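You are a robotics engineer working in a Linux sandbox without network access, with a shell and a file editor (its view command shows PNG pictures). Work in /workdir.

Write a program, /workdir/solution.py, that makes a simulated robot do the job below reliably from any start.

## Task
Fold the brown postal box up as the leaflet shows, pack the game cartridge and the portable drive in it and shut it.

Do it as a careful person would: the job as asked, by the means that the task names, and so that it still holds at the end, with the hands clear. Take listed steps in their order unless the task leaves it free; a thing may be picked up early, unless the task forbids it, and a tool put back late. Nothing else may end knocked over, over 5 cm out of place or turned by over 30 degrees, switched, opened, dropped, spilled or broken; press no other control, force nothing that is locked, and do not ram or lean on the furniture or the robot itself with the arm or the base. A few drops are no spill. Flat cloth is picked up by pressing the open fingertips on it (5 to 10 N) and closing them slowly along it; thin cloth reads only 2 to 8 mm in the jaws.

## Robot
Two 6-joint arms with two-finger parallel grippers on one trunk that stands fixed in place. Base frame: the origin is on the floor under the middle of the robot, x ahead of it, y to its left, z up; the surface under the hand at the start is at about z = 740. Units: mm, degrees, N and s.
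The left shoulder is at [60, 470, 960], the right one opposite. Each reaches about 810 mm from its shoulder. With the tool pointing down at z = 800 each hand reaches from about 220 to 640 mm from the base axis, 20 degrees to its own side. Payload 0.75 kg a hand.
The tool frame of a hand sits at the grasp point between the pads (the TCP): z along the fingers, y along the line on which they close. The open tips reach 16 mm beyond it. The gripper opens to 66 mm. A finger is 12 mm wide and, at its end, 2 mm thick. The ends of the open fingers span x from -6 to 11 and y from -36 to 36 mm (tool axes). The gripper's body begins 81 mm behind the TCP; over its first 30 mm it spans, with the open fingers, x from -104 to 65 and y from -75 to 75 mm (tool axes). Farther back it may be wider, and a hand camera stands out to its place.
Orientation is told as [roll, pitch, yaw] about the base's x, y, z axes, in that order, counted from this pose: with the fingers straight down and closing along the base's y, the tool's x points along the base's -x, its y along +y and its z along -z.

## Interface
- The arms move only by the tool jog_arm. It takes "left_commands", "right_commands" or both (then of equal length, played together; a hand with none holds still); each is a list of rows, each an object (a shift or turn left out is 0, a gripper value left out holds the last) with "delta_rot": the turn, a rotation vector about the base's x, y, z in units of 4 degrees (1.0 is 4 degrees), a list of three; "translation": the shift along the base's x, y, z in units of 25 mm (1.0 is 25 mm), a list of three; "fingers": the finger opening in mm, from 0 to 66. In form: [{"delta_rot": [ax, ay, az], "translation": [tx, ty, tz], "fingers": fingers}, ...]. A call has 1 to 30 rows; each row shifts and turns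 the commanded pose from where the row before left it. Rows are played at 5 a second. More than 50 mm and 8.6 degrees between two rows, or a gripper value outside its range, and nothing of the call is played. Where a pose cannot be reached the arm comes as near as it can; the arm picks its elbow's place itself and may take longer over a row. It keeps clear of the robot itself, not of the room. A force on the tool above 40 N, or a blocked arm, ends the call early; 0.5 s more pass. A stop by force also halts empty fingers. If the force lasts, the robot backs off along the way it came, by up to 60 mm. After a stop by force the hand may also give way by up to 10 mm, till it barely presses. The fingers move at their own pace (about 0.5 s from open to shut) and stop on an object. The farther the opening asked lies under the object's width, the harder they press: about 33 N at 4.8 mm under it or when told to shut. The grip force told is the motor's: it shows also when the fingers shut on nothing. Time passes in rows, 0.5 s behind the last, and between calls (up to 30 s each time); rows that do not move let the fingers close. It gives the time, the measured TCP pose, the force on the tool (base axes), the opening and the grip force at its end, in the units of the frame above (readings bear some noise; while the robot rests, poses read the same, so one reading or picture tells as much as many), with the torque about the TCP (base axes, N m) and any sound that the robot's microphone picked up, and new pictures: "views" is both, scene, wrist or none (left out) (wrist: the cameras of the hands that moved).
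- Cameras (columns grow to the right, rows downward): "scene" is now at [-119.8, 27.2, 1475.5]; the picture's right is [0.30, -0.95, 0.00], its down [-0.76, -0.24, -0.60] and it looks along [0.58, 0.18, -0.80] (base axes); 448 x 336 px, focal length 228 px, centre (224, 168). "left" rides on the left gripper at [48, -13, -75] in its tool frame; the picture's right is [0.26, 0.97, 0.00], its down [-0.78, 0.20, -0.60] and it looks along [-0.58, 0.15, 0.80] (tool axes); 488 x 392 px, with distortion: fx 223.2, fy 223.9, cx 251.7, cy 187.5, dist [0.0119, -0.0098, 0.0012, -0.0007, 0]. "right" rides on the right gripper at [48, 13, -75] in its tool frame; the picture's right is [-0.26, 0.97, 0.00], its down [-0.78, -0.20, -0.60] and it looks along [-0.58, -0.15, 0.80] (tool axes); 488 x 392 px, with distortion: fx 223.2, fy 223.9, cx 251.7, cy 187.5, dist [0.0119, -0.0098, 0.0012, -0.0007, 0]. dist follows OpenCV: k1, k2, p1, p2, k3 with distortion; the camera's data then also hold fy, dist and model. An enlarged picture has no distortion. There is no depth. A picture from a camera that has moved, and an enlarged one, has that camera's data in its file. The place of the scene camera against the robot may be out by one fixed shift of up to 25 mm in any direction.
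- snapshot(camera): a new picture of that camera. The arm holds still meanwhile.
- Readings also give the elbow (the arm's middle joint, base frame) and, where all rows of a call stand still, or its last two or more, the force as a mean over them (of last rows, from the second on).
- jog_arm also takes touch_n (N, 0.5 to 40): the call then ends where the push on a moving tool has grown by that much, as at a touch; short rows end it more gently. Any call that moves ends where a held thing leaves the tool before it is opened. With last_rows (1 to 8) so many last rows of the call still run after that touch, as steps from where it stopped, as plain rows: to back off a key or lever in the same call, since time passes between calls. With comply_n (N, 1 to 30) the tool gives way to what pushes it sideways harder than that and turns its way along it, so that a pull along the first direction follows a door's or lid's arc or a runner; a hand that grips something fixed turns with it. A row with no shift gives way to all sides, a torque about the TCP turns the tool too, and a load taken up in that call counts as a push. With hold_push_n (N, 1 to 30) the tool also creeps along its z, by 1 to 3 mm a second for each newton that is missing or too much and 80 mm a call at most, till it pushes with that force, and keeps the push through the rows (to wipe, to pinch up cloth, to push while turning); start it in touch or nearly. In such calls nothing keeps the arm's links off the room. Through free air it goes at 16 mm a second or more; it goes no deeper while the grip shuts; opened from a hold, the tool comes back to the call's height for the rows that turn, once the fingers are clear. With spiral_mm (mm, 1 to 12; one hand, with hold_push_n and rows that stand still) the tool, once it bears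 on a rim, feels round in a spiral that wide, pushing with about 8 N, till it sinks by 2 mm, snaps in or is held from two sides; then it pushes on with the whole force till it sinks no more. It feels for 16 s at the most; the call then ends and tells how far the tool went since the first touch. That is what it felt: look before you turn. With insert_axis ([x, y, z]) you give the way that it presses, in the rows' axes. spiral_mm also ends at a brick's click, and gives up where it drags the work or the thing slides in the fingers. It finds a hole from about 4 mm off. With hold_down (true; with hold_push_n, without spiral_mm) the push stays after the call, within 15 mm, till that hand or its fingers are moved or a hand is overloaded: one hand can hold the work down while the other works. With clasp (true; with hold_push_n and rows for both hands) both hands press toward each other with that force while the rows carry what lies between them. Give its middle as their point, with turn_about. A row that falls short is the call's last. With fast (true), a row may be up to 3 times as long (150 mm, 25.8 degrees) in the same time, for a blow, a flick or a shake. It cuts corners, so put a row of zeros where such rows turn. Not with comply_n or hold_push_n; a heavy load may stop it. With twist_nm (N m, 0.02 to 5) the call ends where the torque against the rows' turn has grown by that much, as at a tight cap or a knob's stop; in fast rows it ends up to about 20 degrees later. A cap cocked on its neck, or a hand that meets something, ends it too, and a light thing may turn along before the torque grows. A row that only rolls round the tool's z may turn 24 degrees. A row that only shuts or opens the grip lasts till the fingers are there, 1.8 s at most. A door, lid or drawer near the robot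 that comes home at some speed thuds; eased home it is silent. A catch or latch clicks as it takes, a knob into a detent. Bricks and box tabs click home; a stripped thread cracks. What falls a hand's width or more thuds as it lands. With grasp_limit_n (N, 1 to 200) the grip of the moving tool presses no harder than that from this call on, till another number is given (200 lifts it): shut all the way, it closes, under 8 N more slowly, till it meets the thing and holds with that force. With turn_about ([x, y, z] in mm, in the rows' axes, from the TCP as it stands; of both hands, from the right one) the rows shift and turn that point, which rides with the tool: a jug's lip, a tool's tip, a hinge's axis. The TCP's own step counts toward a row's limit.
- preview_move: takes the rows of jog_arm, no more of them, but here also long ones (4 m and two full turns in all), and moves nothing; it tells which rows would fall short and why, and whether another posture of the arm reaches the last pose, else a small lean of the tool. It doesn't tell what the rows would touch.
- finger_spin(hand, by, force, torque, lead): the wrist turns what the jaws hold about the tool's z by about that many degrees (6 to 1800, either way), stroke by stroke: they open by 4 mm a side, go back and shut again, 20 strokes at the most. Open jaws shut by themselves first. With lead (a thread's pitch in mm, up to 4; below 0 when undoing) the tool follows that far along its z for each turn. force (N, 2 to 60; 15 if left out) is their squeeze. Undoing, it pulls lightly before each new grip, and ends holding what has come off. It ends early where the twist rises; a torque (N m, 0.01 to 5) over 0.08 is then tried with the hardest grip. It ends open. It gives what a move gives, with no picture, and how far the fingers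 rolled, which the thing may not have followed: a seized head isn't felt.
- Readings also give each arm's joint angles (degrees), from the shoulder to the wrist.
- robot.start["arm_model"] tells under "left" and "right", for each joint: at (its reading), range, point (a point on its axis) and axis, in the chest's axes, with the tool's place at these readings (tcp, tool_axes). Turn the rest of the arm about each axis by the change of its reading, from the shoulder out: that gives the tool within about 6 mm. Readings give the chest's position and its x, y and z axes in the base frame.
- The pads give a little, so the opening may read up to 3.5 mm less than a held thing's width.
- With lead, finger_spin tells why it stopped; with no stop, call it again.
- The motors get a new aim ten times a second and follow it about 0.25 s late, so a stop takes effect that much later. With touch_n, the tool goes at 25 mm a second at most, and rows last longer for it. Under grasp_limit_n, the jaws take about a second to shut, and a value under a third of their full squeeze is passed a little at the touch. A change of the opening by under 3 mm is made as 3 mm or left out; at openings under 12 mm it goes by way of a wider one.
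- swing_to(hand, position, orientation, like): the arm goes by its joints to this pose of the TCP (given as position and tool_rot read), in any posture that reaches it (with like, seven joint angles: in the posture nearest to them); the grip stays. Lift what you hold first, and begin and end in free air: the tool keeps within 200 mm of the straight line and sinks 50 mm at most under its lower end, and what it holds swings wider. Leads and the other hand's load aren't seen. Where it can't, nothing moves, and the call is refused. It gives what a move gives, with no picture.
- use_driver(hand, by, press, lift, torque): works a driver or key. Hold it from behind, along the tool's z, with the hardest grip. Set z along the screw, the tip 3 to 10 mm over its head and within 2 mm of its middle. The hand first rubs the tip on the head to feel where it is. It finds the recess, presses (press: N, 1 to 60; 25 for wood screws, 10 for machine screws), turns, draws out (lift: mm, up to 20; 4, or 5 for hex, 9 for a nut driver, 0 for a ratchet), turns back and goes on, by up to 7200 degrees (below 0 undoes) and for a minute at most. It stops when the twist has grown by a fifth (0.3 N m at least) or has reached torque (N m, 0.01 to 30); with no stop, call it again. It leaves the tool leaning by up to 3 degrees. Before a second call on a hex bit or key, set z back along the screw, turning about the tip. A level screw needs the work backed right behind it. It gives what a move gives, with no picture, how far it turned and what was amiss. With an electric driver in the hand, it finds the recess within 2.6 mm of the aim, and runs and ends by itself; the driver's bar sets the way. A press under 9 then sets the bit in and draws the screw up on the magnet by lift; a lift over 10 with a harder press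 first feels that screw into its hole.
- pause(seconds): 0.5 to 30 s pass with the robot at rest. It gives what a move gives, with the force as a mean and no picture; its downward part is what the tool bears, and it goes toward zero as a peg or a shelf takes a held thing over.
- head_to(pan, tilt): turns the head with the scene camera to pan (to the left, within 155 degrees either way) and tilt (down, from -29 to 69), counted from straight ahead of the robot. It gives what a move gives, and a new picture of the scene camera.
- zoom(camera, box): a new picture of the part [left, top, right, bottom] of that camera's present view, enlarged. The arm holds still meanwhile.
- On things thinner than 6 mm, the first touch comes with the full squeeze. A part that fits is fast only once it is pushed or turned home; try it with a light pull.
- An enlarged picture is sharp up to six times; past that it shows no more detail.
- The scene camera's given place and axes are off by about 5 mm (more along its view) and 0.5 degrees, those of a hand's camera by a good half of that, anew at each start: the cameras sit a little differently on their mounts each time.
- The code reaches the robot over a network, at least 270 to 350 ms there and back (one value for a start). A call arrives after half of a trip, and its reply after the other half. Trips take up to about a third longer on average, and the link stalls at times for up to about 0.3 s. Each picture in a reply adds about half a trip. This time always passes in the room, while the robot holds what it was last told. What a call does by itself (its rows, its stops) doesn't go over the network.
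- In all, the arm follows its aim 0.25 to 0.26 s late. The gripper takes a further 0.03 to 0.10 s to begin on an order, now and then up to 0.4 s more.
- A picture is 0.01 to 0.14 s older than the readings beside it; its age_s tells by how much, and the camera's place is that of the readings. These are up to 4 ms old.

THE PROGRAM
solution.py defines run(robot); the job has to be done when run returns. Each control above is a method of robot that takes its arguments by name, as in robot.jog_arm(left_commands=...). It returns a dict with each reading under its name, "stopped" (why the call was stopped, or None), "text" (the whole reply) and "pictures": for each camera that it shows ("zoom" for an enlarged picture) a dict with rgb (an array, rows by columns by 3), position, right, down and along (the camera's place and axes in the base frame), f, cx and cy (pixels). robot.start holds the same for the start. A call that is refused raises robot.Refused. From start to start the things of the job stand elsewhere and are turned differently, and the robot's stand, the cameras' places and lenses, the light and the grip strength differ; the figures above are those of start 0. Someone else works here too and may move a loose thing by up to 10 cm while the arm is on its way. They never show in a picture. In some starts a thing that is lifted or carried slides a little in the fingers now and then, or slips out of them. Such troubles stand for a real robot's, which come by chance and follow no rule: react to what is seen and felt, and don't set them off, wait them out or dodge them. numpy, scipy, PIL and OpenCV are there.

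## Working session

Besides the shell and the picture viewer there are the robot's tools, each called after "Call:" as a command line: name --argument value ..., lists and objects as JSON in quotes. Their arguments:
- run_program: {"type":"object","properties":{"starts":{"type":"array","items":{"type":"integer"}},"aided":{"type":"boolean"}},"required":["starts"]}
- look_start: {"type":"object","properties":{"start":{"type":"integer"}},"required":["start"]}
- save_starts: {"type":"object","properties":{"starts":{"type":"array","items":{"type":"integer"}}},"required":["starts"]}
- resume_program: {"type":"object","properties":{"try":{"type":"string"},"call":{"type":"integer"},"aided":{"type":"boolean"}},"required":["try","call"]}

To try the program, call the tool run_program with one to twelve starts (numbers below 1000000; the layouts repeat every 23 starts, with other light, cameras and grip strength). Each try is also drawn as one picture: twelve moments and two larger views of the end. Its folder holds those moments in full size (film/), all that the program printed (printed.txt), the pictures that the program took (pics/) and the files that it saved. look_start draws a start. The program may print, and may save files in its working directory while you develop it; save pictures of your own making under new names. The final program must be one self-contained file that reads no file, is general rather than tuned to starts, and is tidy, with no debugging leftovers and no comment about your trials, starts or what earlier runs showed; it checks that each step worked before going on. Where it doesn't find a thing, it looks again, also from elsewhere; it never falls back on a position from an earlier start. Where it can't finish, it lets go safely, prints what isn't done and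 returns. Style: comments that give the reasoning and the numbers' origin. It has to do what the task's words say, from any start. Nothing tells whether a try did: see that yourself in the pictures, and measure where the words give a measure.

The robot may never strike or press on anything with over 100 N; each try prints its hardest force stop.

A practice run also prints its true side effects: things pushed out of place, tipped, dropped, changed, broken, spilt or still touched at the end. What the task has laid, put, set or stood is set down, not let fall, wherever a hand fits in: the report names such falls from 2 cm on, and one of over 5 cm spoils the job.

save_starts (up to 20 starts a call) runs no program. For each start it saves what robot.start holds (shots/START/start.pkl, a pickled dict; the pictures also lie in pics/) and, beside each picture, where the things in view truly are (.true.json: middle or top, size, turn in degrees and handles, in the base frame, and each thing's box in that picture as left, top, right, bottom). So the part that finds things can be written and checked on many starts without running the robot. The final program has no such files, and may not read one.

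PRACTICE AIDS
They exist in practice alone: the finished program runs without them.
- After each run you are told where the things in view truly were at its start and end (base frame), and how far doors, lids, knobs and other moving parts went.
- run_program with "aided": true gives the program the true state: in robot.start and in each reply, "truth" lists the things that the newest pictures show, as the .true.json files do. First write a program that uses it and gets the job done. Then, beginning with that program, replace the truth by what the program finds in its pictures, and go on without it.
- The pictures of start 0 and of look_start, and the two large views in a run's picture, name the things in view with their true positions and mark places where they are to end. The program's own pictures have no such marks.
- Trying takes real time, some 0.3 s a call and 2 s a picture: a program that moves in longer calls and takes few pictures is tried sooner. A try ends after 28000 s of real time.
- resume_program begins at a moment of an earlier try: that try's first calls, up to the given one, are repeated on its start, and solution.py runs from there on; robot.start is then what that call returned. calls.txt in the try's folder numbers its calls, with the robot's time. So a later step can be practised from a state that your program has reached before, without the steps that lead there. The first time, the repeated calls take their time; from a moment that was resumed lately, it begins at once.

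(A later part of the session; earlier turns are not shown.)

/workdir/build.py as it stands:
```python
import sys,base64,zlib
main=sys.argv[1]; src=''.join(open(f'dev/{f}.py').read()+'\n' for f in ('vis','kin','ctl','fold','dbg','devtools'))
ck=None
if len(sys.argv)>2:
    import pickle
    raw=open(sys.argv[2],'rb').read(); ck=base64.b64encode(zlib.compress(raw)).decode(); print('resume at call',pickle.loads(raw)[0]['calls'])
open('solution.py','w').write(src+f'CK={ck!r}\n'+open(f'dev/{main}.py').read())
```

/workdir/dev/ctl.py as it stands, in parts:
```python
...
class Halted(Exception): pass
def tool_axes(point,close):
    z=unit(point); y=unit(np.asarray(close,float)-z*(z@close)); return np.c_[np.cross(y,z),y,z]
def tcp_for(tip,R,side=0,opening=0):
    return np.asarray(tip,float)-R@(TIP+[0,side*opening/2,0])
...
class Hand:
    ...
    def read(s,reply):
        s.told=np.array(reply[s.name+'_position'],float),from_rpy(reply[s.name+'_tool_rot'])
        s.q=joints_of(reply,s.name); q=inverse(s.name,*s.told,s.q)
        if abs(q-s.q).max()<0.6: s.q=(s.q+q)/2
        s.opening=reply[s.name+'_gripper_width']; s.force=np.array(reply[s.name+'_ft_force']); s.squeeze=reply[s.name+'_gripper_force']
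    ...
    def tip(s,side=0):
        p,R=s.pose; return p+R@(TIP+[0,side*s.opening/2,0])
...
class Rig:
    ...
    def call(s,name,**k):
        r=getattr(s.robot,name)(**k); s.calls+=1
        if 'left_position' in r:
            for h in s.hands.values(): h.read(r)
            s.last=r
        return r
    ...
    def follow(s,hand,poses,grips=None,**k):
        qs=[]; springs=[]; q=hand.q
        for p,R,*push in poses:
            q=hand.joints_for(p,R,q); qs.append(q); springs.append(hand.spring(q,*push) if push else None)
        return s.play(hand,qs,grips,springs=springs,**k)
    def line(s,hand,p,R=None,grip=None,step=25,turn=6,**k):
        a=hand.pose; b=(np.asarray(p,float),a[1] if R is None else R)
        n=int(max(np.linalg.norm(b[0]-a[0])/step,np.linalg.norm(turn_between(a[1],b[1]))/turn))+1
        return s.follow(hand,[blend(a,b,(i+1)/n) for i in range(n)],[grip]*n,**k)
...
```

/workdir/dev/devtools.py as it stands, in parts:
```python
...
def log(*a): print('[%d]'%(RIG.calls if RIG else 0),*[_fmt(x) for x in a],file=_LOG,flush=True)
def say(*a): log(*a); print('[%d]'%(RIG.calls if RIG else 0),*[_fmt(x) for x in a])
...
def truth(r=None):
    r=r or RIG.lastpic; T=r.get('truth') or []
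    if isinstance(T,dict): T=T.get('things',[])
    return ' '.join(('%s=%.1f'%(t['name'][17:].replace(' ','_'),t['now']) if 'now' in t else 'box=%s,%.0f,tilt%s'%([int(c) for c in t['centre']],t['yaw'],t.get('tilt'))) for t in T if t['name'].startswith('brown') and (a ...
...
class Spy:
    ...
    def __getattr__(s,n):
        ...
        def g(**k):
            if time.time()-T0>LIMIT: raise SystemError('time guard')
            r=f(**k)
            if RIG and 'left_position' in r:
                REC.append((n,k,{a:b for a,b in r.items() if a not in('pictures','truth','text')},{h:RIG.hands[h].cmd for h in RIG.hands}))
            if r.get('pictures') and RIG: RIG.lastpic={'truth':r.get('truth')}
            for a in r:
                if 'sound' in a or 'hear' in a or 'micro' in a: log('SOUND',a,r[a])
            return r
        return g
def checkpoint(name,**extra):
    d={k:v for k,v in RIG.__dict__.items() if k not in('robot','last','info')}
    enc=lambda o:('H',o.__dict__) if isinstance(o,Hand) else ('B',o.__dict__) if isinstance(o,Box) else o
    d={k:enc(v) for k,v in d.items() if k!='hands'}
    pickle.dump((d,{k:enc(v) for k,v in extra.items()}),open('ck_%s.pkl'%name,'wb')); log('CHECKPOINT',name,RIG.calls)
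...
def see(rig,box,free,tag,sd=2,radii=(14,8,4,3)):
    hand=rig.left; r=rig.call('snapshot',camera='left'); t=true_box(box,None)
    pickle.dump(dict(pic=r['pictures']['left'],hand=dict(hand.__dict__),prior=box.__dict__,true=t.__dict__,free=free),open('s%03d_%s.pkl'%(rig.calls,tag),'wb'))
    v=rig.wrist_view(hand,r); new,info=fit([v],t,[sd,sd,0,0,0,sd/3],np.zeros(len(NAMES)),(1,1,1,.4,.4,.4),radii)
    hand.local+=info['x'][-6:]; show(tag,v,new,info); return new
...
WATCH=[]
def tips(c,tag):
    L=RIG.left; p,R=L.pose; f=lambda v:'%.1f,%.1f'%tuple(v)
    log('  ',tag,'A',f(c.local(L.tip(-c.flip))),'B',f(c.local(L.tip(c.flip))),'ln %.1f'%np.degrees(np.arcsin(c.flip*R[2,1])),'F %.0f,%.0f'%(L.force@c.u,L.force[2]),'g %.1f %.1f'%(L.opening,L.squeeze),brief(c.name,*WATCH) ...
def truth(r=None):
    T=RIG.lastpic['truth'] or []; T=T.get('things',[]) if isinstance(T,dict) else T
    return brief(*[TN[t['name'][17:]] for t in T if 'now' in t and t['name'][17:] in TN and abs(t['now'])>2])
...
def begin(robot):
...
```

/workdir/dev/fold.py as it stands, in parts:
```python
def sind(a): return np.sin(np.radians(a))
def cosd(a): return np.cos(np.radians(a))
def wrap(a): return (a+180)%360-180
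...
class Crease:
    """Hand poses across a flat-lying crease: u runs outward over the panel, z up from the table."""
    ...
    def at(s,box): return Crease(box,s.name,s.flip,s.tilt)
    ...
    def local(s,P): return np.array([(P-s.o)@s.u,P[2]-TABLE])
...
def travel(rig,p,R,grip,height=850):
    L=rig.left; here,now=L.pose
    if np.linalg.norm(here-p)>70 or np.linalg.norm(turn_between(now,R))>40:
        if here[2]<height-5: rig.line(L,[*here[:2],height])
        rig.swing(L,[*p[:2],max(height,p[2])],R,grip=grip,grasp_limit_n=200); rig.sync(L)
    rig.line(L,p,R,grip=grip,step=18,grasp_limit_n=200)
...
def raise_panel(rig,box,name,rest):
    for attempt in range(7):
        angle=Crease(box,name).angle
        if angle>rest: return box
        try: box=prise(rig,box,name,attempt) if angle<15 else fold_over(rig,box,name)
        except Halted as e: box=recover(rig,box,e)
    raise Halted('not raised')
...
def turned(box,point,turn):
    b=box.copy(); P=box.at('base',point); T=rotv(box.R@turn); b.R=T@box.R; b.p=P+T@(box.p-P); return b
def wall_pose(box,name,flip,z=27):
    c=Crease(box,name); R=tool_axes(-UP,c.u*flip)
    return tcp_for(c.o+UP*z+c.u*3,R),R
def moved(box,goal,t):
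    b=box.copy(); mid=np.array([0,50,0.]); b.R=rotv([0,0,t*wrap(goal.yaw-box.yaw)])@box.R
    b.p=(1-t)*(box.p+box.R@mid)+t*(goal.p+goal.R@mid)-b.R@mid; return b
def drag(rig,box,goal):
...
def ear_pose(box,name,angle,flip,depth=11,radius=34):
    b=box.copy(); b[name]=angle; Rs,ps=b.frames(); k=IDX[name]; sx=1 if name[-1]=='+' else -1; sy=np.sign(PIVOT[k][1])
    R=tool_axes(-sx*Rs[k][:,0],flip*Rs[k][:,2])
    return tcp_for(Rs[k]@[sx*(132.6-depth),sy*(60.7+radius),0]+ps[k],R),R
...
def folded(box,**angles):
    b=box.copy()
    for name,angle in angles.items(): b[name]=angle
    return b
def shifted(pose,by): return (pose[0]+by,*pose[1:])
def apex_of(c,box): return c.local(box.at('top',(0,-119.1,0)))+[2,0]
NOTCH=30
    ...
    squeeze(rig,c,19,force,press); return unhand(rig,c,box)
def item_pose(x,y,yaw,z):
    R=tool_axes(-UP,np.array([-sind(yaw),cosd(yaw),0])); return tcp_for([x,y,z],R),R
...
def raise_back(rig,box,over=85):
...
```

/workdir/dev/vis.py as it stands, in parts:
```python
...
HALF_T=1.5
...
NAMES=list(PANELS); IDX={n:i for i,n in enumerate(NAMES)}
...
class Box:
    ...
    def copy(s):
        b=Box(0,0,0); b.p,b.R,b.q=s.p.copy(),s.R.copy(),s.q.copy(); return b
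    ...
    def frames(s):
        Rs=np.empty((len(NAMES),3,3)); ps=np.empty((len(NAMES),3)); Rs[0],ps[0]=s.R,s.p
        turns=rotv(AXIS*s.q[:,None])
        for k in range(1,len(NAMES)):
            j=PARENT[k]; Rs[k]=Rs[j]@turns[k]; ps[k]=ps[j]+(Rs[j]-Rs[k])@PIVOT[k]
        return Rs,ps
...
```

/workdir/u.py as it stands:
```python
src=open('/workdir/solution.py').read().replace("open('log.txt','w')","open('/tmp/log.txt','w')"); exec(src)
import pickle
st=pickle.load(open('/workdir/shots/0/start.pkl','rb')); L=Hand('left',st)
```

```bash
cd /workdir && grep -l "tipped" runs/*/log.txt; grep -h -B3 -A3 "tipped" runs/*/log.txt | cut -c1-260 | head -50; ls runs/052_start16/*.pkl | grep ck_; grep -h CHECKPOINT runs/052_start*/log.txt | tr '\n' ';'; cat runs/052_start16/log.txt | grep -n "see" | sed -n '1,60p' | cut -c1-200
```

```text
runs/052_start0/log.txt
[400] back 24.83 1
[405] see back 124 0.70 [395.3 264.6] -10.0 | T (396,265,741,-10,t0) inner=75.5 front ear+=89.2 front ear-=86.0 front=18.5 side-=86.8 side+=78.6 back ear+=88.6 back ear-=89.3 wing+=85.2 
[408]   held 0.00
[409]   tipped 0.00 [-7.5 -2.1  4.7] (396,265,741,-10,t0) back ear+=88.6 back ear-=89.3 wing+=85.2 side+=78.6 wing-=88.2 side-=86.8 flap=95.4 front ear+=89.2 front ear-=86.0 front=18.5 
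[413] see backed 126 0.79 [395.5 263.7] -10.0 | T (396,265,741,-10,t0) inner=75.5 front ear+=89.2 front ear-=86.0 front=18.5 side+=78.6 side-=86.8 back ear+=88.6 back ear-=89.3 wing+=85.2 
[413] CHECKPOINT back 413
[418] item game cartridge (351.0, 13.0, 175.0) (351.0, 13.0, 175.0)
runs/052_start16/ck_cal.pkl
runs/052_start16/ck_ears.pkl
runs/052_start16/ck_front.pkl
runs/052_start16/ck_rolled.pkl
runs/052_start16/ck_sides.pkl
runs/052_start16/ck_vee.pkl
[9] CHECKPOINT cal 9;[116] CHECKPOINT sides 116;[165] CHECKPOINT ears 165;[213] CHECKPOINT vee 213;[234] CHECKPOINT front 234;[287] CHECKPOINT rolled 287;[400] CHECKPOINT flaps 400;[413] CHECKPOINT back 413;[443] CHECKPOINT packed 443;[9] CHECKPOINT cal 9;[101] CHECKPOINT sides 101;[150] CHECKPOINT ears 150;[188] CHECKPOINT vee 188;[209] CHECKPOINT front 209;[272] CHECKPOINT rolled 272;[9] CHECKPOINT cal 9;[9] CHECKPOINT cal 9;[118] CHECKPOINT sides 118;[167] CHECKPOINT ears 167;[205] CHECKPOINT vee 205;[226] CHECKPOINT front 226;[289] CHECKPOINT rolled 289;[9] CHECKPOINT cal 9;[119] CHECKPOINT sides 119;[168] CHECKPOINT ears 168;[218] CHECKPOINT vee 218;[241] CHECKPOINT front 241;[303] CHECKPOINT rolled 303;[9] CHECKPOINT cal 9;6:[14] see above 202 1.00 [317.9 251.8] -83.9 | T (317,251,741,-84,t0) 
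10:[22] see prised 195 0.99 [318.6 249.5] -82.8 | T (318,248,742,-83,t0) side-=21.3 
13:[24] see again 208 0.98 [318.4 248.9] -82.8 | T (318,248,742,-83,t0) side-=21.3 
16:[32] see folded 220 0.98 [318.4 248.5] -82.8 | T (319,248,741,-83,t0) side-=42.7 
22:[42] see folded 162 0.94 [319.4 245.7] -82.9 | T (320,245,741,-83,t0) side-=85.1 back ear-=-6.9 front ear-=-6.9 
24:[44] see wall 127 0.91 [319.7 244.5] -82.9 | T (320,245,741,-83,t0) side-=85.1 back ear-=-6.9 front ear-=-6.9 
25:[50] see dragged 128 0.91 [386.4 339.9] -72.2 | T (386,340,742,-72,t0) side-=85.2 back ear-=-6.9 front ear-=-6.9 
26:[55] see above 245 0.93 [385.9 339.9] -72.2 | T (386,340,742,-72,t0) side-=85.2 back ear-=-6.9 front ear-=-6.9 
30:[62] see prised 251 0.98 [385.3 341.8] -74.7 | T (386,342,741,-75,t0) side+=2.9 side-=84.7 back ear-=-6.9 front ear-=-6.9 
32:[64] see above 245 0.94 [386.2 342.5] -74.8 | T (386,342,741,-75,t0) side+=2.9 side-=84.7 back ear-=-6.9 front ear-=-6.9 
36:[72] see prised 254 0.97 [390.2 349.9] -79.3 | T (391,351,741,-79,t0) side+=23.2 side-=84.4 back ear-=-6.9 front ear-=-6.9 
41:[80] see folded 224 0.91 [390.8 350.8] -79.6 | T (391,352,741,-80,t0) side+=46.6 side-=84.4 back ear-=-6.9 front ear-=-6.9 
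47:[90] see folded 152 0.98 [389.8 353.4] -79.3 | T (390,354,741,-79,t0) side+=84.3 back ear+=-4.3 front ear+=-4.4 side-=84.3 back ear-=-6.9 front ear-=-6.9 
49:[95] see wall 127 0.90 [390.6 354.8] -79.3 | T (390,354,741,-79,t0) side-=84.3 back ear-=-6.9 front ear-=-6.9 side+=84.3 back ear+=-4.3 front ear+=-4.4 
50:[101] see dragged 127 0.89 [408.9 305.2] -42.8 | T (409,305,742,-43,t0) side-=85.2 back ear-=-6.9 front ear-=-6.9 side+=84.1 back ear+=-4.3 front ear+=-4.4 
52:[106] see ear 154 1.00 [408.7 304.5] -42.7 | T (409,305,742,-43,t0) front ear-=-6.9 side-=85.2 back ear-=-6.9 front ear+=-4.4 side+=84.1 back ear+=-4.3 
53:[114] see eared 140 0.90 [406.  306.6] -41.2 | T (406,307,742,-41,t0) front ear-=88.7 side-=83.3 front ear+=-4.4 back ear-=-6.9 side+=84.0 back ear+=-4.4 
54:[118] see ear 72 1.00 [406.8 307.5] -41.2 | T (406,307,742,-41,t0) back ear-=-6.9 side-=83.3 front ear-=88.7 back ear+=-4.4 side+=84.0 front ear+=-4.4 
55:[126] see eared 271 0.94 [403.5 301.7] -45.3 | T (403,302,742,-45,t0) back ear-=87.8 side-=78.2 front ear-=88.5 back ear+=-4.4 side+=84.0 
56:[130] see ear 138 0.77 [403.1 302.1] -45.3 | T (403,302,742,-45,t0) back ear+=-4.4 side+=84.0 back ear-=87.8 front ear+=-4.4 side-=78.2 front ear-=88.5 
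57:[138] see eared 136 0.76 [399.3 294.2] -40.7 | T (399,294,742,-41,t0) back ear+=87.7 side+=80.1 back ear-=87.8 front ear+=-4.4 side-=78.2 front ear-=88.4 
58:[142] see ear 336 0.81 [399.5 293.4] -40.9 | T (399,294,742,-41,t0) front ear+=-4.4 side+=80.1 back ear+=87.7 front ear-=88.4 side-=78.2 back ear-=87.8 
59:[150] see eared 148 0.66 [401.3 292. ] -41.1 | T (401,292,742,-41,t0) front ear+=89.4 side+=78.9 back ear+=87.7 front ear-=88.4 side-=78.2 back ear-=87.8 
61:[154] see above 137 0.86 [400.6 293.1] -41.0 | T (401,292,742,-41,t0) front ear+=89.4 front ear-=88.4 side+=78.9 side-=78.2 back ear+=87.7 back ear-=87.8 
65:[162] see prised 134 0.76 [414.2 294.7] -46.6 | T (416,295,742,-47,t0) inner=18.9 front ear+=89.1 front ear-=88.3 side+=78.9 side-=78.2 back ear+=87.7 back ear-=87.8 
70:[170] see folded 168 0.71 [416.3 293.8] -47.7 | T (418,295,742,-48,t0) inner=32.0 front ear+=89.1 front ear-=88.2 side+=78.9 side-=78.2 back ear+=87.7 back ear-=87.8 
74:[178] see folded 175 0.76 [417.2 294.5] -48.2 | T (419,295,742,-48,t0) inner=44.8 front ear+=89.0 front ear-=88.2 side+=78.9 side-=78.2 back ear+=87.7 back ear-=87.8 
80:[188] see folded 179 0.28 [420.7 297.9] -48.9 | T (420,298,742,-49,t0) inner=87.8 front ear+=89.0 front ear-=88.2 side+=78.9 side-=78.2 back ear+=87.7 back ear-=87.8 
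82:[190] see above 158 0.78 [420.9 299. ] -49.0 | T (420,298,742,-49,t0) inner=87.8 front ear+=89.0 front ear-=88.2 side+=78.9 side-=78.2 back ear+=87.7 back ear-=87.8 
86:[198] see prised 249 0.71 [428.8 298.3] -53.9 | T (428,298,742,-54,t0) inner=88.1 front=20.7 front ear+=88.9 front ear-=88.1 side+=78.9 side-=78.2 back ear+=87.7 back ear-=87.8 
89:[203] see wall 142 0.81 [427.5 298.7] -54.1 | T (428,298,742,-54,t0) side-=78.2 back ear-=87.8 front ear-=88.1 front=20.7 front ear+=88.9 back ear+=87.7 side+=78.9 
90:[209] see dragged 147 0.87 [404.4 334.2] -0.6 | T (405,335,742,0,t0) side-=85.8 back ear-=87.8 front ear-=88.1 front=20.5 front ear+=88.9 back ear+=87.7 side+=78.9 
92:[214] see roll 402 0.66 [406.  336.3] -0.2 | T (405,335,742,0,t0) inner=88.0 front=20.5 front ear-=88.1 front ear+=88.9 side-=85.8 side+=78.9 back ear-=87.8 back ear+=87.7 
94:[218] see pushed 399 0.69 [408.  365.8] 0.5 | T (408,365,741,1,t0) inner=88.0 front=18.6 front ear-=88.0 front ear+=88.8 side-=85.6 side+=78.9 back ear-=87.8 back ear+=87.7 
96:[222] see pushed 375 0.72 [407.  379.9] 0.2 | T (407,379,741,0,t0) inner=87.8 front=20.7 front ear+=88.8 front ear-=88.0 side+=78.9 side-=85.5 back ear+=87.7 back ear-=87.8 
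105:[236] see rolled 195 0.72 [409.3 380. ] -0.8 | T (409,379,741,-1,t0) inner=88.2 front=44.6 front ear+=88.2 front ear-=88.1 side-=85.1 side+=78.9 back ear+=87.6 back ear-=87.8 back=5.6 
107:[240] see press 259 0.48 [410.5 378.4] -1.1 | T (409,379,741,-1,t0) inner=88.2 front=44.6 front ear-=88.1 front ear+=88.2 side-=85.1 side+=78.9 back ear-=87.8 back=5.6 
111:[248] see pressed 321 0.30 [411.9 381.3] 0.0 | T (412,380,741,0,t0) inner=88.5 front=49.3 front ear+=89.2 front ear-=88.6 side+=80.2 side-=85.1 back ear+=87.6 back ear-=87.8 back=5.6 
113:[252] see again 203 0.70 [412.1 381.5] -0.0 | T (412,380,741,0,t0) inner=88.5 front=49.3 front ear+=89.2 front ear-=88.6 side-=85.1 side+=80.2 back ear+=87.6 back ear-=87.8 back=5.6 
116:[259] see rolled 260 0.78 [414.8 355.6] -0.0 | T (415,356,741,0,t0) inner=83.9 front ear-=88.2 front ear+=88.9 front=38.3 side-=84.0 side+=83.2 back ear-=87.8 back ear+=87.6 back=4.7 
118:[264] see press 213 0.72 [414.4 355.5] 0.3 | T (415,356,741,0,t0) inner=83.9 front=38.3 front ear-=88.2 front ear+=88.9 side-=84.0 side+=83.2 back ear-=87.8 back=4.7 
122:[272] see pressed 235 0.60 [414.1 363.2] 0.0 | T (414,364,741,0,t0) inner=91.7 front=37.4 front ear+=89.3 front ear-=88.6 side+=82.2 side-=82.7 back ear+=87.6 back ear-=87.7 back=4.7 
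126:[277] see wall 143 0.88 [412.5 363.9] -0.3 | T (414,364,741,0,t0) side-=82.7 back ear-=87.7 front ear-=88.6 inner=91.7 back=4.7 back ear+=87.6 side+=82.2 
127:[283] see dragged 152 0.86 [387.8 297.7] -47.1 | T (389,298,741,-47,t0) side-=85.8 back ear-=87.7 front ear-=88.5 inner=91.6 back=4.7 back ear+=87.6 side+=82.2 
128:[288] see above 283 0.61 [390.4 298.1] -47.0 | T (389,298,741,-47,t0) back ear-=87.7 back=4.7 side-=85.8 back ear+=87.6 front ear-=88.5 side+=82.2 front=37.4 inner=91.6 
132:[296] see prised 303 0.72 [399.3 295.4] -43.9 | T (399,294,741,-44,t0) wing-=21.8 back ear-=87.7 back=4.3 side-=85.5 back ear+=87.6 front ear-=88.5 side+=82.2 front=37.4 inner=91.4 
139:[306] see folded 391 0.62 [401.2 293.6] -43.4 | T (400,294,741,-43,t0) wing-=90.9 back ear-=87.7 back=4.2 side-=85.5 back ear+=87.6 front ear-=88.4 side+=82.2 front=37.4 inner=91.4 
140:[311] see above 72 0.97 [400.5 293.9] -43.7 | T (400,294,741,-43,t0) back ear+=87.6 back=4.2 wing-=90.9 back ear-=87.7 side-=85.5 inner=91.4 
144:[318] see prised 74 0.97 [390.2 307.7] -47.3 | T (389,308,741,-47,t0) wing+=4.6 back ear+=87.6 back=3.7 wing-=90.8 back ear-=87.7 side-=85.4 inner=91.3 
149:[326] see folded 84 0.98 [385.7 310.4] -47.9 | T (385,311,741,-48,t0) wing+=6.2 back ear+=87.6 back=4.0 wing-=90.8 back ear-=87.7 side-=85.3 inner=91.2 
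153:[334] see folded 78 0.97 [383.2 313.2] -48.0 | T (383,313,741,-48,t0) wing+=6.1 back ear+=87.6 back=4.1 wing-=90.8 back ear-=87.7 side-=85.3 inner=91.2 
157:[342] see folded 77 0.99 [382.6 313.4] -48.3 | T (383,314,741,-48,t0) wing+=5.9 back ear+=87.6 back=4.1 wing-=90.8 back ear-=87.7 side-=85.3 inner=91.2 
161:[350] see folded 78 0.99 [382.5 314.5] -48.2 | T (382,314,741,-48,t0) wing+=6.4 back ear+=87.6 back=4.2 wing-=90.7 back ear-=87.7 side-=85.3 inner=91.2 
165:[358] see folded 78 0.99 [382.1 313.6] -48.2 | T (382,314,741,-48,t0) wing+=6.1 back ear+=87.6 back=4.2 wing-=90.7 back ear-=87.7 side-=85.3 inner=91.2 
169:[366] see folded 79 0.99 [382.  314.1] -48.3 | T (382,315,741,-48,t0) wing+=6.5 back ear+=87.6 back=4.2 wing-=90.7 back ear-=87.7 side-=85.3 inner=91.2 
```

```bash
cd /workdir && ls runs/062_start16 | head -30; tail -5 runs/062_start16/calls.txt | cut -c1-300; grep -rhi "click" runs/*/printed.txt runs/*/calls.txt 2>/dev/null | head; cat mont.py
```

```text
calls.txt
ck_rolled.pkl
film
film.png
log.txt
pics
printed.txt
s218_upright.pkl
s223_again.pkl
s230_flattened.pkl
s232_above.pkl
s240_prised.pkl
s248_folded.pkl
s250_roll.pkl
s253_pushed.pkl
s256_pushed.pkl
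s263_rolled.pkl
s268_roll.pkl
s271_pushed.pkl
s280_pressed.pkl
s284_roll.pkl
s287_pushed.pkl
s290_pushed.pkl
s301_halted.pkl
solution.py
v218_upright.png
v223_again.png
v230_flattened.png
v232_above.png
v240_prised.png
297 644.5 s jog_arm
298 646.0 s jog_arm
299 647.2 s jog_arm
300 648.6 s jog_arm
301 648.9 s snapshot
import sys
from PIL import Image, ImageDraw
out=sys.argv[1]; cols=int(sys.argv[2]); sc=float(sys.argv[3]); fs=sys.argv[4:]
ims=[Image.open(f).convert('RGB') for f in fs]
W=int(max(i.size[0] for i in ims)*sc); H=int(max(i.size[1] for i in ims)*sc)
rows=(len(ims)+cols-1)//cols
M=Image.new('RGB',(W*cols,H*rows))
for i,(im,f) in enumerate(zip(ims,fs)):
    im=im.resize((int(im.size[0]*sc),int(im.size[1]*sc)),Image.LANCZOS)
    ImageDraw.Draw(im).text((3,3),f.split('/')[-1][:-4],fill=(255,255,0))
    M.paste(im,((i%cols)*W,(i//cols)*H))
M.save(out)
```

```bash
cd /workdir && cp dev/fold.py dev/fold_062.py && python3 - <<'E'
s=open('dev/fold.py').read()
a=s.index('def apex_of'); b=s.index('def item_pose')
new='''def tip_forward(rig,box,over=88):
    L=rig.left
    def pose(box,name,flip,a,depth=37):
        b=turned(folded(box,**{'side'+name[-1]:90}),(0,-64,0),[a,0,0]); b.p[2]+=min(a/10,1)
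        return ear_pose(b,name,90,flip,depth,28)
    ease,name,flip=max((L.ease([pose(box,n,f,a) for a in np.linspace(0,over,9)]),n,f) for n in ('back ear-','back ear+') for f in (1,-1)); log('tip',ease,name,flip)
    if ease<0: raise Halted('out of reach')
    travel(rig,*ear_pose(box,name,box[name],flip,-40,28),30); box=see(rig,box,{name:5},'ear')
    for d in (-8,35): rig.line(L,*ear_pose(box,name,box[name],flip,d,28),step=9)
    rig.follow(L,[ear_pose(box,name,box[name],flip,35,28)]*4,[0]*4,grasp_limit_n=200); log('  held',L.opening)
    way=np.linspace(0,over,25)
    for part in (way[:7],way[7:13],way[13:]):
        rig.follow(L,[pose(box,name,flip,a,35) for a in part],learn=False,views='scene'); log('  tipped',part[-1],L.opening,L.force,truth())
    rig.call('pause',seconds=5)
    rig.follow(L,[pose(box,name,flip,a,35) for a in np.r_[np.linspace(over,4,20)[1:],2,0]],learn=False)
    rig.follow(L,[pose(box,name,flip,0,d) for d in (35,35,35,22,5,-15,-30,-45)],[26]*8,grasp_limit_n=200); box['front']=47
    return see(rig,box,{'front':10},'tipped')
def rim_pose(box,flip,short=2):
    Rs,ps=box.frames(); k=IDX['top']; R=tool_axes(Rs[k][:,1],flip*Rs[k][:,2])
    return tcp_for(Rs[k]@[0,-112.1-short,0]+ps[k],R),R
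def bend_top(rig,box,goal,over=44):
    L=rig.left
    def way(box):
        rest=folded(box,front=50,top=20)
        out=[folded(box,front=a) for a in np.linspace(box['front'],90,10)]+[folded(box,front=90,top=a) for a in np.linspace(box['top'],over,11)[1:]]
        back=[folded(box,front=90-40*t,top=over+t*(20-over)) for t in np.linspace(0,1,13)[1:]]
        n=int(max(np.linalg.norm(box.p-goal.p)/10,abs(wrap(box.yaw-goal.yaw))/3.5))+3
        return out,back+[moved(rest,goal,t) for t in np.linspace(0,1,n)]
    ease,flip=max((L.ease([rim_pose(b,f) for b in sum(way(box),[])[::3]]),f) for f in (1,-1)); log('bend',ease,flip)
    if ease<0: raise Halted('out of reach')
    travel(rig,*rim_pose(box,flip,80),34,880); box=see(rig,box,{'front':5},'rim'); out,back=way(box)
    for d in (55,2): rig.line(L,*rim_pose(box,flip,d),step=9)
    rig.follow(L,[rim_pose(box,flip)]*4,[0]*4,grasp_limit_n=200); log('  held',L.opening)
    for part in (out[:10],out[10:15],out[15:]):
        rig.follow(L,[rim_pose(b,flip) for b in part],learn=False,views='scene'); log('  bent',L.opening,L.force,truth())
    rig.call('pause',seconds=3)
    rig.follow(L,[rim_pose(b,flip) for b in back],learn=False)
    rig.follow(L,[rim_pose(back[-1],flip,d) for d in (2,2,2,15,35,55,70,80)],[34]*8,grasp_limit_n=200)
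    return see(rig,back[-1],{'front':10,'top':10},'bent')
def roll_front(rig,box):
    L=rig.left; free={'front':10,'top':10}; g=44; high=86
    ease,flip=max((L.ease([Crease(box,'front',f).pose(u,z,0,g) for u,z in ((70,110),(50,high),(-80,high),(-60,15),(0,15))]),f) for f in (1,-1)); c=Crease(box,'front',flip)
    rim=lambda:c.local(box.at('inner',(0,-163.4,-HALF_T)))
    u,z=rim(); travel(rig,*c.pose(u+14,z+12,0,g),g,860); rig.line(L,*c.pose(u+14,high-6,0,g),step=9)
    u+=4
    for _ in range(3):
        was=box.p.copy(); rig.follow(L,[c.pose(u-d,high-6+d/8,0,g) for d in np.linspace(-5,40,10)]); box=see(rig,box,free,'pushed')
        c=c.at(box); u=c.local(L.tip(-flip))[0]-5
        if np.linalg.norm(box.p-was)<32: break
    def arc(centre,radius,a): return centre[0]-radius*sind(a)+HALF_T*cosd(a),centre[1]+radius*cosd(a)+HALF_T*sind(a)
    def lean_on(u,z,a,f,g):
        p,R=c.pose(u+2.8*np.clip((90-a)/20,-0,1),z,0,g); return p,R,-f*(c.u*cosd(a)+UP*sind(a)),c.o+c.u*u+UP*z
    way=[lean_on(x,high,0,1,g) for x in np.arange(u,4,-6)]+[lean_on(*arc((0,49.6),38,a),a,np.interp(a,[0,30],[2,6]),g) for a in np.linspace(6,96,16)]
    rig.follow(L,way[:-8],learn=False,views='scene'); tips(c,'lean')
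    rig.follow(L,way[-8:],learn=False,views='scene'); tips(c,'level')
    way=[]
    for a in np.linspace(102,174,19):
        u,z=arc((-7,49),32,a); gap=min(g,1.0-u+np.interp(a,[102,120],[3,0])); way.append(((*c.pose(u,z,0,gap),-UP*7*sind(a),c.o+c.u*u+UP*z),gap-3*cosd(180-a)))
    for part in (way[:6],way[6:12],way[12:]):
        rig.follow(L,[w[0] for w in part],[w[1] for w in part],learn=False,views='scene',grasp_limit_n=18); tips(c,'roll')
    rig.follow(L,[c.pose(-9,16,0,10)]*5,[0]*5,learn=False,views='scene',grasp_limit_n=200); tips(c,'squeeze')
    rig.call('pause',seconds=2)
    return unhand(rig,c,box)
def unhand(rig,c,box):
    L=rig.left; z=c.local(L.tip())[1]
    way=[(-16,z,20),(-24,z+3,30),(-34,z+8,44),(-44,z+14,60),(-47,z+24,66),(-47,z+40,66),(-44,75,66),(-40,90,66)]
    rig.follow(L,[c.pose(u,z,0,g) for u,z,g in way],[g for u,z,g in way],grasp_limit_n=200)
    return see(rig,folded(box,front=90,top=90,inner=90),{'front':5,'top':5,'inner':5},'rolled')
'''
open('dev/fold.py','w').write(s[:a]+new+s[b:])
s=open('dev/devtools.py').read()
s=s.replace("""            for a in r:
                if 'sound' in a or 'hear' in a or 'micro' in a: log('SOUND',a,r[a])
""","""            for line in r.get('text','').splitlines():
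                if re.search('click|sound|hear|thud|crack|microph',line,re.I): log('SOUND',line[:200],[a for a in r if not re.match('left_|right_|chest',a)])
""")
open('dev/devtools.py','w').write(s)
E
cat > dev/p5.py <<'E'
LIMIT=1500
def upright(rig,box,name):
    L=rig.left; flip=max((L.ease([wall_pose(box,name,f)]),f) for f in (1,-1))[1]
    travel(rig,*wall_pose(box,name,flip,75),36); c=Crease(box,name)
    for z in (52,27): rig.line(L,*wall_pose(box,name,flip,z),step=9)
    rig.follow(L,[wall_pose(box,name,flip)]*3,[0]*3,grasp_limit_n=25)
    rig.follow(L,[wall_pose(box,name,flip,z) for z in (27,27,27,40,58,75)],[36]*6,grasp_limit_n=200)
    return see(rig,box,{name:5},'upright')
def run(robot):
    rig,ex=begin(robot); box=ex['box']; L=rig.left
    WATCH[:]=['top','inner','front ear-','front ear+','side-','side+']
    try:
        box=upright(rig,box,'side+'); box=upright(rig,box,'side-')
        box=tip_forward(rig,box); checkpoint('tipped',box=box)
        box=bend_top(rig,box,Box(410,338,0)); checkpoint('bent',box=box)
        box=roll_front(rig,box)
        checkpoint('rolled',box=box); WATCH[:]=[]
    except Halted as e: say('HALT',e)
E
python3 build.py p5 runs/052_start16/ck_ears.pkl && cat > /tmp/t1.py <<'E'
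exec(open('u.py').read())
for pose in ((401,292,-41),(412,305,-42),(400,300,-20),(410,338,0),(400,300,-70),(380,300,-42),(440,300,-42)):
    box=Box(*pose)
    for n in NAMES[1:7]: box[n]=90
    def pose_(box,name,flip,a,depth=37):
        b=turned(box,(0,-64,0),[a,0,0]); return ear_pose(b,name,90,flip,depth,28)
    print(pose,[(n[-1],f,round(L.ease([pose_(box,n,f,a) for a in np.linspace(0,88,9)]))) for n in ('back ear-','back ear+') for f in (1,-1)],
      [round(L.ease([rim_pose(b,f) for b in [folded(box,front=a) for a in (45,60,75,90)]+[folded(box,front=90,top=t) for t in (15,30,44)]]+[])) for f in (1,-1)],
      [round(L.ease([rim_pose(folded(box,front=45),f,80)])) for f in (1,-1)])
E
python3 /tmp/t1.py
```

```text
resume at call 150
(401, 292, -41) [('-', 1, -99), ('-', -1, -25), ('+', 1, -99), ('+', -1, 17)] [-10, -99] [-7, -7]
(412, 305, -42) [('-', 1, -99), ('-', -1, -15), ('+', 1, -99), ('+', -1, 19)] [-1, -99] [-7, -7]
(400, 300, -20) [('-', 1, -99), ('-', -1, 11), ('+', 1, -99), ('+', -1, 6)] [24, -99] [25, 0]
(410, 338, 0) [('-', 1, 0), ('-', -1, 0), ('+', 1, -4), ('+', -1, -5)] [18, -99] [15, 16]
(400, 300, -70) [('-', 1, -99), ('-', -1, -32), ('+', 1, -99), ('+', -1, 8)] [-41, -99] [-7, -7]
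(380, 300, -42) [('-', 1, -99), ('-', -1, -47), ('+', 1, -99), ('+', -1, 20)] [-33, -99] [-7, -7]
(440, 300, -42) [('-', 1, -99), ('-', -1, 13), ('+', 1, -99), ('+', -1, 17)] [27, -99] [4, -7]
```

```bash
cd /workdir && sed -i 's/for pose in .*/for pose in ((435,305,-35),(430,305,-40),(425,305,-30),(420,305,-35),(425,310,-42)):/' /tmp/t1.py && cat >> /tmp/t1.py <<'E'
    print('   ears',[round(max(L.ease([ear_pose(box,n,a,f) for a in np.linspace(-7,160,6)]) for f in (1,-1))) for n in NAMES[3:7]])
E
python3 /tmp/t1.py; sed -i "s/box=upright(rig,box,'side+'); box=upright(rig,box,'side-')/box=upright(rig,box,'side+'); box=drag(rig,box,Box(430,305,-36))/" dev/p5.py; python3 build.py p5 runs/052_start16/ck_ears.pkl
```

```text
(435, 305, -35) [('-', 1, -99), ('-', -1, 18), ('+', 1, -99), ('+', -1, 13)] [30, -99] [14, -7]
   ears [19, 30, 24, 25]
(430, 305, -40) [('-', 1, -99), ('-', -1, 5), ('+', 1, -99), ('+', -1, 17)] [22, -99] [0, -7]
   ears [19, 32, 24, 25]
(425, 305, -30) [('-', 1, -99), ('-', -1, 17), ('+', 1, -99), ('+', -1, 11)] [28, -99] [18, -7]
   ears [19, 30, 23, 28]
(420, 305, -35) [('-', 1, -99), ('-', -1, 3), ('+', 1, -99), ('+', -1, 14)] [25, -99] [6, -7]
   ears [19, 32, 23, 28]
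(425, 310, -42) [('-', 1, -99), ('-', -1, -2), ('+', 1, -99), ('+', -1, 19)] [12, -99] [-7, -7]
   ears [19, 34, 24, 26]
resume at call 150
```

Call:
resume_program --try "runs/052_start16" --call 150 --aided true

```text
start 16: the program ran to its end; ended at 465 s after 65 calls; force stops 0; side effects: none; picture: runs/063_start16/film.png
truly, at the start (base frame, mm): brown postal box middle [317.0, 251.0, 741.0], turned -84.0 degrees; game cartridge middle [335.0, 34.0, 748.0], turned -109.0 degrees; brown postal box inside top [319.0, 251.0, 743.0], turned -84.0 degrees; portable drive middle [608.0, 94.0, 748.0], turned 127.0 degrees; brown postal box left side middle [306.0, 361.0, 741.0], turned to 0.0 degrees (shut 90.0, open 0.0); brown postal box left back ear middle [394.0, 369.0, 741.0], turned to 0.0 degrees (shut 90.0, open 0.0); left lock ring middle [439.0, -820.0, 774.0], turned -90.0 degrees; new stick module middle [439.0, -820.0, 775.0], turned -89.0 degrees; brown postal box left front ear middle [217.0, 352.0, 741.0], turned to -0.0 degrees (shut 90.0, open 0.0); brown postal box left lid wing middle [481.0, 367.0, 741.0], turned to 0.0 degrees (shut 90.0, open 0.0); gamepad faceplate middle [445.0, -840.0, 776.0], turned -90.0 degrees; modular gamepad shell middle [428.0, -840.0, 761.0], turned -90.0 degrees; right lock ring middle [439.0, -860.0, 774.0], turned -90.0 degrees; right stick module middle [439.0, -860.0, 775.0], turned -91.0 degrees; brown postal box back wall middle [405.0, 259.0, 741.0], turned to -0.0 degrees (shut 90.0, open 0.0); brown postal box front wall middle [229.0, 242.0, 741.0], turned to -0.0 degrees (shut 90.0, open 0.0)
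truly, at the end (base frame, mm): brown postal box middle [409.0, 380.0, 742.0], turned 0.0 degrees; game cartridge middle [335.0, 34.0, 748.0], turned -109.0 degrees; brown postal box inside top [409.0, 381.0, 743.0], turned 0.0 degrees; portable drive middle [608.0, 94.0, 748.0], turned 127.0 degrees; brown postal box inner wall middle [409.0, 307.0, 800.0], turned to 34.7 degrees (shut 90.0, open 0.0); brown postal box wall top middle [409.0, 287.0, 783.0], turned to 55.7 degrees (shut 90.0, open 0.0); brown postal box right side middle [498.0, 380.0, 766.0], turned to 84.7 degrees (shut 90.0, open 0.0); brown postal box left side middle [321.0, 380.0, 766.0], turned to 85.6 degrees (shut 90.0, open 0.0); brown postal box right back ear middle [471.0, 440.0, 768.0], turned to 90.6 degrees (shut 90.0, open 0.0); brown postal box left back ear middle [347.0, 442.0, 767.0], turned to 87.7 degrees (shut 90.0, open 0.0); brown postal box back wall middle [409.0, 468.0, 742.0], turned to 0.1 degrees (shut 90.0, open 0.0); brown postal box lid middle [409.0, 551.0, 742.0], turned to -0.1 degrees (shut 90.0, open 0.0); brown postal box right lid wing middle [509.0, 554.0, 742.0], turned to 0.3 degrees (shut 90.0, open 0.0); brown postal box left lid wing middle [309.0, 554.0, 742.0], turned to 0.1 degrees (shut 90.0, open 0.0); network lead middle [312.0, -263.0, 743.0]; brown postal box lid flap middle [409.0, 629.0, 742.0], turned to -0.0 degrees (shut 90.0, open 0.0)
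truly, parts that move: brown postal box left side turns from 90 (shut) to 0 (open) degrees: 0 at the start, 0 to 144 on the way, 85.6 at the end; brown postal box left back ear turns from 90 (shut) to 0 (open) degrees: 0 at the start, -21.9 to 157.1 on the way, 87.7 at the end; brown postal box left front ear turns from 90 (shut) to 0 (open) degrees: -0 at the start, -21.9 to 149.6 on the way, 88.1 at the end; brown postal box left lid wing turns from 90 (shut) to 0 (open) degrees: 0 at the start, 0 to 0.1 on the way, 0.1 at the end; brown postal box back wall turns from 90 (shut) to 0 (open) degrees: -0 at the start, -1 to 4.1 on the way, 0.1 at the end; brown postal box front wall turns from 90 (shut) to 0 (open) degrees: -0 at the start, -0 to 91.1 on the way, 52.3 at the end; brown postal box lid turns from 90 (shut) to 0 (open) degrees: -0 at the start, -0.2 to 0.2 on the way, -0.1 at the end; brown postal box right side turns from 90 (shut) to 0 (open) degrees: 0 at the start, 0 to 142.7 on the way, 84.7 at the end
```

```bash
cd /workdir && cat runs/063_start16/log.txt | cut -c1-250
```

```text
[158] see upright 103 0.57 [403.2 290.4] -41.0 | T (403,291,741,-41,t0) side+=84.9 front ear+=89.3 back ear+=87.7 front ear-=88.3 back ear-=87.8 side-=78.2 
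[158] drag side- 1 1 15
[163] see wall 149 0.77 [401.7 291.5] -41.2 | T (403,291,741,-41,t0) side-=78.2 back ear-=87.8 front ear-=88.3 front ear+=89.3 back ear+=87.7 side+=84.9 
[169] see dragged 145 0.84 [426.3 305.6] -36.9 | T (428,305,742,-37,t0) side-=85.8 back ear-=87.8 front ear-=88.3 front ear+=89.2 back ear+=87.7 side+=84.7 
[169] tip 15.23 back ear+ -1
[174] see ear 150 0.76 [428.3 304.7] -36.6 | T (428,305,742,-37,t0) back ear+=87.7 side+=84.7 front ear+=89.2 back ear-=87.8 side-=85.8 front ear-=88.3 
[177]   held 1.90
[178]   tipped 22.00 2.10 [ 8.3 -4.6 -4.2] (424,296,771,-37,t19) back ear+=90.3 side+=90.4 front ear+=88.9 back ear-=87.8 side-=85.7 front=9.8 front ear-=88.2 top=4.9 
[179]   tipped 44.00 2.50 [-6.1  6.7  3.9] (415,283,794,-38,t38) back ear+=91.6 side+=90.1 front ear+=88.5 front=23.0 side-=85.6 top=8.0 inner=6.9 
[180]   tipped 88.00 2.10 [-4.6  7.8  6.7] (390,249,809,-39,t85) back ear+=91.1 side+=88.3 front ear+=88.8 front=80.4 top=3.1 side-=85.3 front ear-=88.3 
[184] see tipped 137 0.81 [429.5 304.1] -37.0 | T (429,304,742,-37,t0) back ear+=90.7 side+=84.9 front ear+=88.1 front=43.8 side-=85.3 front ear-=87.3 
[184] CHECKPOINT tipped 184
[184] bend 28.90 1
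[189] see rim 298 0.53 [429.1 305.2] -37.0 | T (429,304,742,-37,t0) front=43.8 front ear+=88.1 front ear-=87.3 side+=84.9 side-=85.3 back ear+=90.7 back ear-=87.8 
[192]   held 2.10
[193]   bent 2.30 [-2.4  1.9 -2.7] (434,315,742,-37,t0) inner=3.3 top=7.6 front=78.7 front ear+=88.1 front ear-=88.0 side+=84.8 side-=85.2 back ear+=90.7 back ear-=87.8 
[194]   bent 2.30 [-8.   3.3  3.4] (431,309,741,-37,t0) inner=7.2 top=14.4 front=89.3 front ear+=89.5 front ear-=89.5 side+=84.8 side-=85.2 back ear+=90.7 back ear-=87.8 
[195]   bent 2.30 [-7.4  1.7  6.2] (429,307,741,-37,t0) inner=8.7 top=32.8 front=90.6 front ear+=92.0 front ear-=91.7 side+=84.8 side-=85.2 back ear+=90.7 back ear-=87.8 
[199] see bent 292 0.55 [408.9 336.5] -0.1 | T (409,336,741,0,t0) top=16.1 front=51.1 front ear+=89.1 front ear-=88.4 side+=84.6 side-=85.2 back ear+=90.7 back ear-=87.8 
[199] CHECKPOINT bent 199
[203] see pushed 71 0.42 [409.1 372.1] 0.1 | T (409,372,741,0,t0) top=16.2 front=52.1 front ear+=88.9 front ear-=88.1 side+=84.6 side-=85.2 back ear+=90.7 back ear-=87.8 
[205] see pushed 126 0.85 [409.2 380. ] -0.0 | T (409,380,741,0,t0) inner=4.2 top=22.6 front=70.8 side+=84.6 side-=85.1 back ear+=90.7 back ear-=87.8 
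[206]    lean A -36.6,76.8 B 7.0,75.0 ln -2.3 F 4,6 g 43.7 0.0 (410,380,746,0,t4) inner=11.2 top=47.0 front=91.1 side+=84.3 side-=84.9 
[207]    level A -39.7,47.5 B 4.8,47.6 ln 0.0 F -2,7 g 44.5 0.7 (408,379,741,0,t0) top=81.1 inner=13.9 front=90.0 side+=88.0 side-=88.0 
[208]    roll A -32.8,35.2 B 2.7,35.4 ln 0.4 F 1,11 g 35.5 2.2 (407,378,741,0,t0) top=98.3 inner=16.5 front=90.6 side+=90.6 side-=90.6 
[209]    slipped on 6
[210]    roll A -22.9,24.3 B 1.5,24.4 ln 0.2 F 5,-5 g 24.4 3.8 (408,380,742,0,t0) top=96.7 inner=51.0 front=89.2 side+=90.1 side-=90.0 
[211]    roll A -15.9,24.0 B 2.2,24.1 ln 0.2 F -4,7 g 18.1 16.3 (410,379,741,0,t0) top=97.0 inner=61.5 front=89.2 side+=90.1 side-=90.0 
[212]    squeeze A -14.7,24.3 B 2.7,24.3 ln 0.1 F -5,8 g 17.4 26.9 (411,379,741,0,t0) top=96.4 inner=63.0 front=88.7 side+=90.0 side-=90.0 
[215] see rolled 132 0.84 [408.9 381.2] 0.1 | T (409,380,742,0,t0) inner=34.7 top=55.7 front=52.3 side+=84.7 side-=85.6 back ear+=90.6 back ear-=87.7 
[215] CHECKPOINT rolled 215
```

```bash
cd /workdir && python3 - <<'E'
s=open('dev/fold.py').read()
a=s.index("    way=[]\n    for a in np.linspace(102,174,19):"); b=s.index('def unhand')
new='''    way=[]
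    for a in np.linspace(102,130,8):
        u,z=arc((-7,49),34,a); gap=min(g,1.0-u+np.interp(a,[102,120],[3,0])); way.append(((*c.pose(u,z,0,gap),-UP*7*sind(a),c.o+c.u*u+UP*z),gap))
    rig.follow(L,[w[0] for w in way],[w[1] for w in way],learn=False,views='scene'); tips(c,'roll')
    gap=L.opening
    rig.follow(L,[c.pose(3-gap,h,5*t,gap,f) for t,h,f in zip(np.linspace(0,1,7),np.linspace(z-2,5,7),(7,7,7,7,6,5,3))],learn=False,views='scene'); tips(c,'down')
    gs=np.linspace(gap,8,10)[1:]
    for part in (gs[:4],gs[4:]):
        rig.follow(L,[c.pose(2-x,5,5,x,2) for x in part],part-2,learn=False,views='both',grasp_limit_n=200); tips(c,'in')
    rig.follow(L,[c.pose(-8,5,5,10,3)]*4,[0]*4,learn=False,views='both'); tips(c,'squeeze')
    rig.call('zoom',camera='left',box=[150,110,350,270])
    return unhand(rig,c,box)
'''
s=s[:a]+new+s[b:]
open('dev/fold.py','w').write(s)
E
cat > dev/p5.py <<'E'
LIMIT=1700
def upright(rig,box,name):
    L=rig.left; flip=max((L.ease([wall_pose(box,name,f)]),f) for f in (1,-1))[1]
    travel(rig,*wall_pose(box,name,flip,75),36); c=Crease(box,name)
    for z in (52,27): rig.line(L,*wall_pose(box,name,flip,z),step=9)
    rig.follow(L,[wall_pose(box,name,flip)]*3,[0]*3,grasp_limit_n=25)
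    rig.follow(L,[wall_pose(box,name,flip,z) for z in (27,27,27,40,58,75)],[36]*6,grasp_limit_n=200)
    return see(rig,box,{name:5},'upright')
def run(robot):
    rig,ex=begin(robot); box=ex['box']; L=rig.left
    WATCH[:]=['top','inner','front ear-','front ear+','side-','side+']
    try:
        box=upright(rig,box,'side+'); box=drag(rig,box,Box(430,305,-36))
        box=tip_forward(rig,box); checkpoint('tipped',box=box)
        box=bend_top(rig,box,Box(410,338,0)); checkpoint('bent',box=box)
        box=roll_front(rig,box)
        checkpoint('rolled',box=box); WATCH[:]=[]
        if box['front']<80: return
        box=drag(rig,box,Box(400,320,-45)); box=drag(rig,box,Box(375,340,-100))
        for name in ('wing-','wing+'): box=raise_panel(rig,box,name,74)
        box=drag(rig,box,Box(400,265,-10)); box=raise_panel(rig,box,'flap',88); checkpoint('flaps',box=box)
        box=raise_back(rig,box); checkpoint('back',box=box)
    except Halted as e: say('HALT',e)
E
python3 build.py p5 runs/052_start16/ck_ears.pkl
```

```text
resume at call 150
```

Call:
resume_program --try "runs/052_start16" --call 150 --aided true

```text
start 16: the program ran to its end; ended at 752 s after 202 calls; force stops 0; side effects: none; picture: runs/064_start16/film.png
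truly, at the start (base frame, mm): brown postal box middle [317.0, 251.0, 741.0], turned -84.0 degrees; game cartridge middle [335.0, 34.0, 748.0], turned -109.0 degrees; brown postal box inside top [319.0, 251.0, 743.0], turned -84.0 degrees; portable drive middle [608.0, 94.0, 748.0], turned 127.0 degrees; brown postal box left side middle [306.0, 361.0, 741.0], turned to 0.0 degrees (shut 90.0, open 0.0); brown postal box left back ear middle [394.0, 369.0, 741.0], turned to 0.0 degrees (shut 90.0, open 0.0); left lock ring middle [439.0, -820.0, 774.0], turned -90.0 degrees; new stick module middle [439.0, -820.0, 775.0], turned -89.0 degrees; brown postal box left front ear middle [217.0, 352.0, 741.0], turned to -0.0 degrees (shut 90.0, open 0.0); brown postal box left lid wing middle [481.0, 367.0, 741.0], turned to 0.0 degrees (shut 90.0, open 0.0); gamepad faceplate middle [445.0, -840.0, 776.0], turned -90.0 degrees; modular gamepad shell middle [428.0, -840.0, 761.0], turned -90.0 degrees; right lock ring middle [439.0, -860.0, 774.0], turned -90.0 degrees; right stick module middle [439.0, -860.0, 775.0], turned -91.0 degrees; brown postal box back wall middle [405.0, 259.0, 741.0], turned to -0.0 degrees (shut 90.0, open 0.0); brown postal box front wall middle [229.0, 242.0, 741.0], turned to -0.0 degrees (shut 90.0, open 0.0)
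truly, at the end (base frame, mm): brown postal box middle [423.0, 285.0, 742.0], turned -4.0 degrees; game cartridge middle [335.0, 34.0, 748.0], turned -109.0 degrees; brown postal box inside top [423.0, 287.0, 743.0], turned -4.0 degrees; portable drive middle [608.0, 94.0, 748.0], turned 127.0 degrees; brown postal box inner wall middle [417.0, 194.0, 794.0], turned to 49.6 degrees (shut 90.0, open 0.0); brown postal box wall top middle [416.0, 181.0, 772.0], turned to 43.2 degrees (shut 90.0, open 0.0); brown postal box front wall middle [417.0, 201.0, 755.0], turned to 34.4 degrees (shut 90.0, open 0.0); brown postal box right front ear middle [478.0, 216.0, 768.0], turned to 81.9 degrees (shut 90.0, open 0.0); brown postal box left front ear middle [360.0, 227.0, 768.0], turned to 87.4 degrees (shut 90.0, open 0.0); brown postal box right side middle [512.0, 279.0, 766.0], turned to 84.4 degrees (shut 90.0, open 0.0); brown postal box left side middle [335.0, 291.0, 766.0], turned to 85.3 degrees (shut 90.0, open 0.0); brown postal box right back ear middle [489.0, 341.0, 768.0], turned to 91.7 degrees (shut 90.0, open 0.0); brown postal box left back ear middle [366.0, 351.0, 768.0], turned to 87.7 degrees (shut 90.0, open 0.0); brown postal box back wall middle [429.0, 373.0, 742.0], turned to -0.2 degrees (shut 90.0, open 0.0); brown postal box lid middle [434.0, 456.0, 742.0], turned to 0.2 degrees (shut 90.0, open 0.0); brown postal box right lid wing middle [517.0, 453.0, 759.0], turned to 89.1 degrees (shut 90.0, open 0.0)
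truly, parts that move: brown postal box left side turns from 90 (shut) to 0 (open) degrees: 0 at the start, 0 to 90.6 on the way, 85.3 at the end; brown postal box left back ear turns from 90 (shut) to 0 (open) degrees: 0 at the start, 0 to 87.8 on the way, 87.7 at the end; brown postal box left front ear turns from 90 (shut) to 0 (open) degrees: -0 at the start, -0 to 91.6 on the way, 87.4 at the end; brown postal box left lid wing turns from 90 (shut) to 0 (open) degrees: 0 at the start, 0 to 157.1 on the way, 93.4 at the end; brown postal box back wall turns from 90 (shut) to 0 (open) degrees: -0 at the start, -1.8 to 3.7 on the way, -0.2 at the end; brown postal box front wall turns from 90 (shut) to 0 (open) degrees: -0 at the start, -0 to 91.1 on the way, 34.4 at the end; brown postal box right front ear turns from 90 (shut) to 0 (open) degrees: 89.4 at the start, 81.9 to 91.8 on the way, 81.9 at the end; brown postal box right side turns from 90 (shut) to 0 (open) degrees: 78.9 at the start, 78.9 to 90.6 on the way, 84.4 at the end
```

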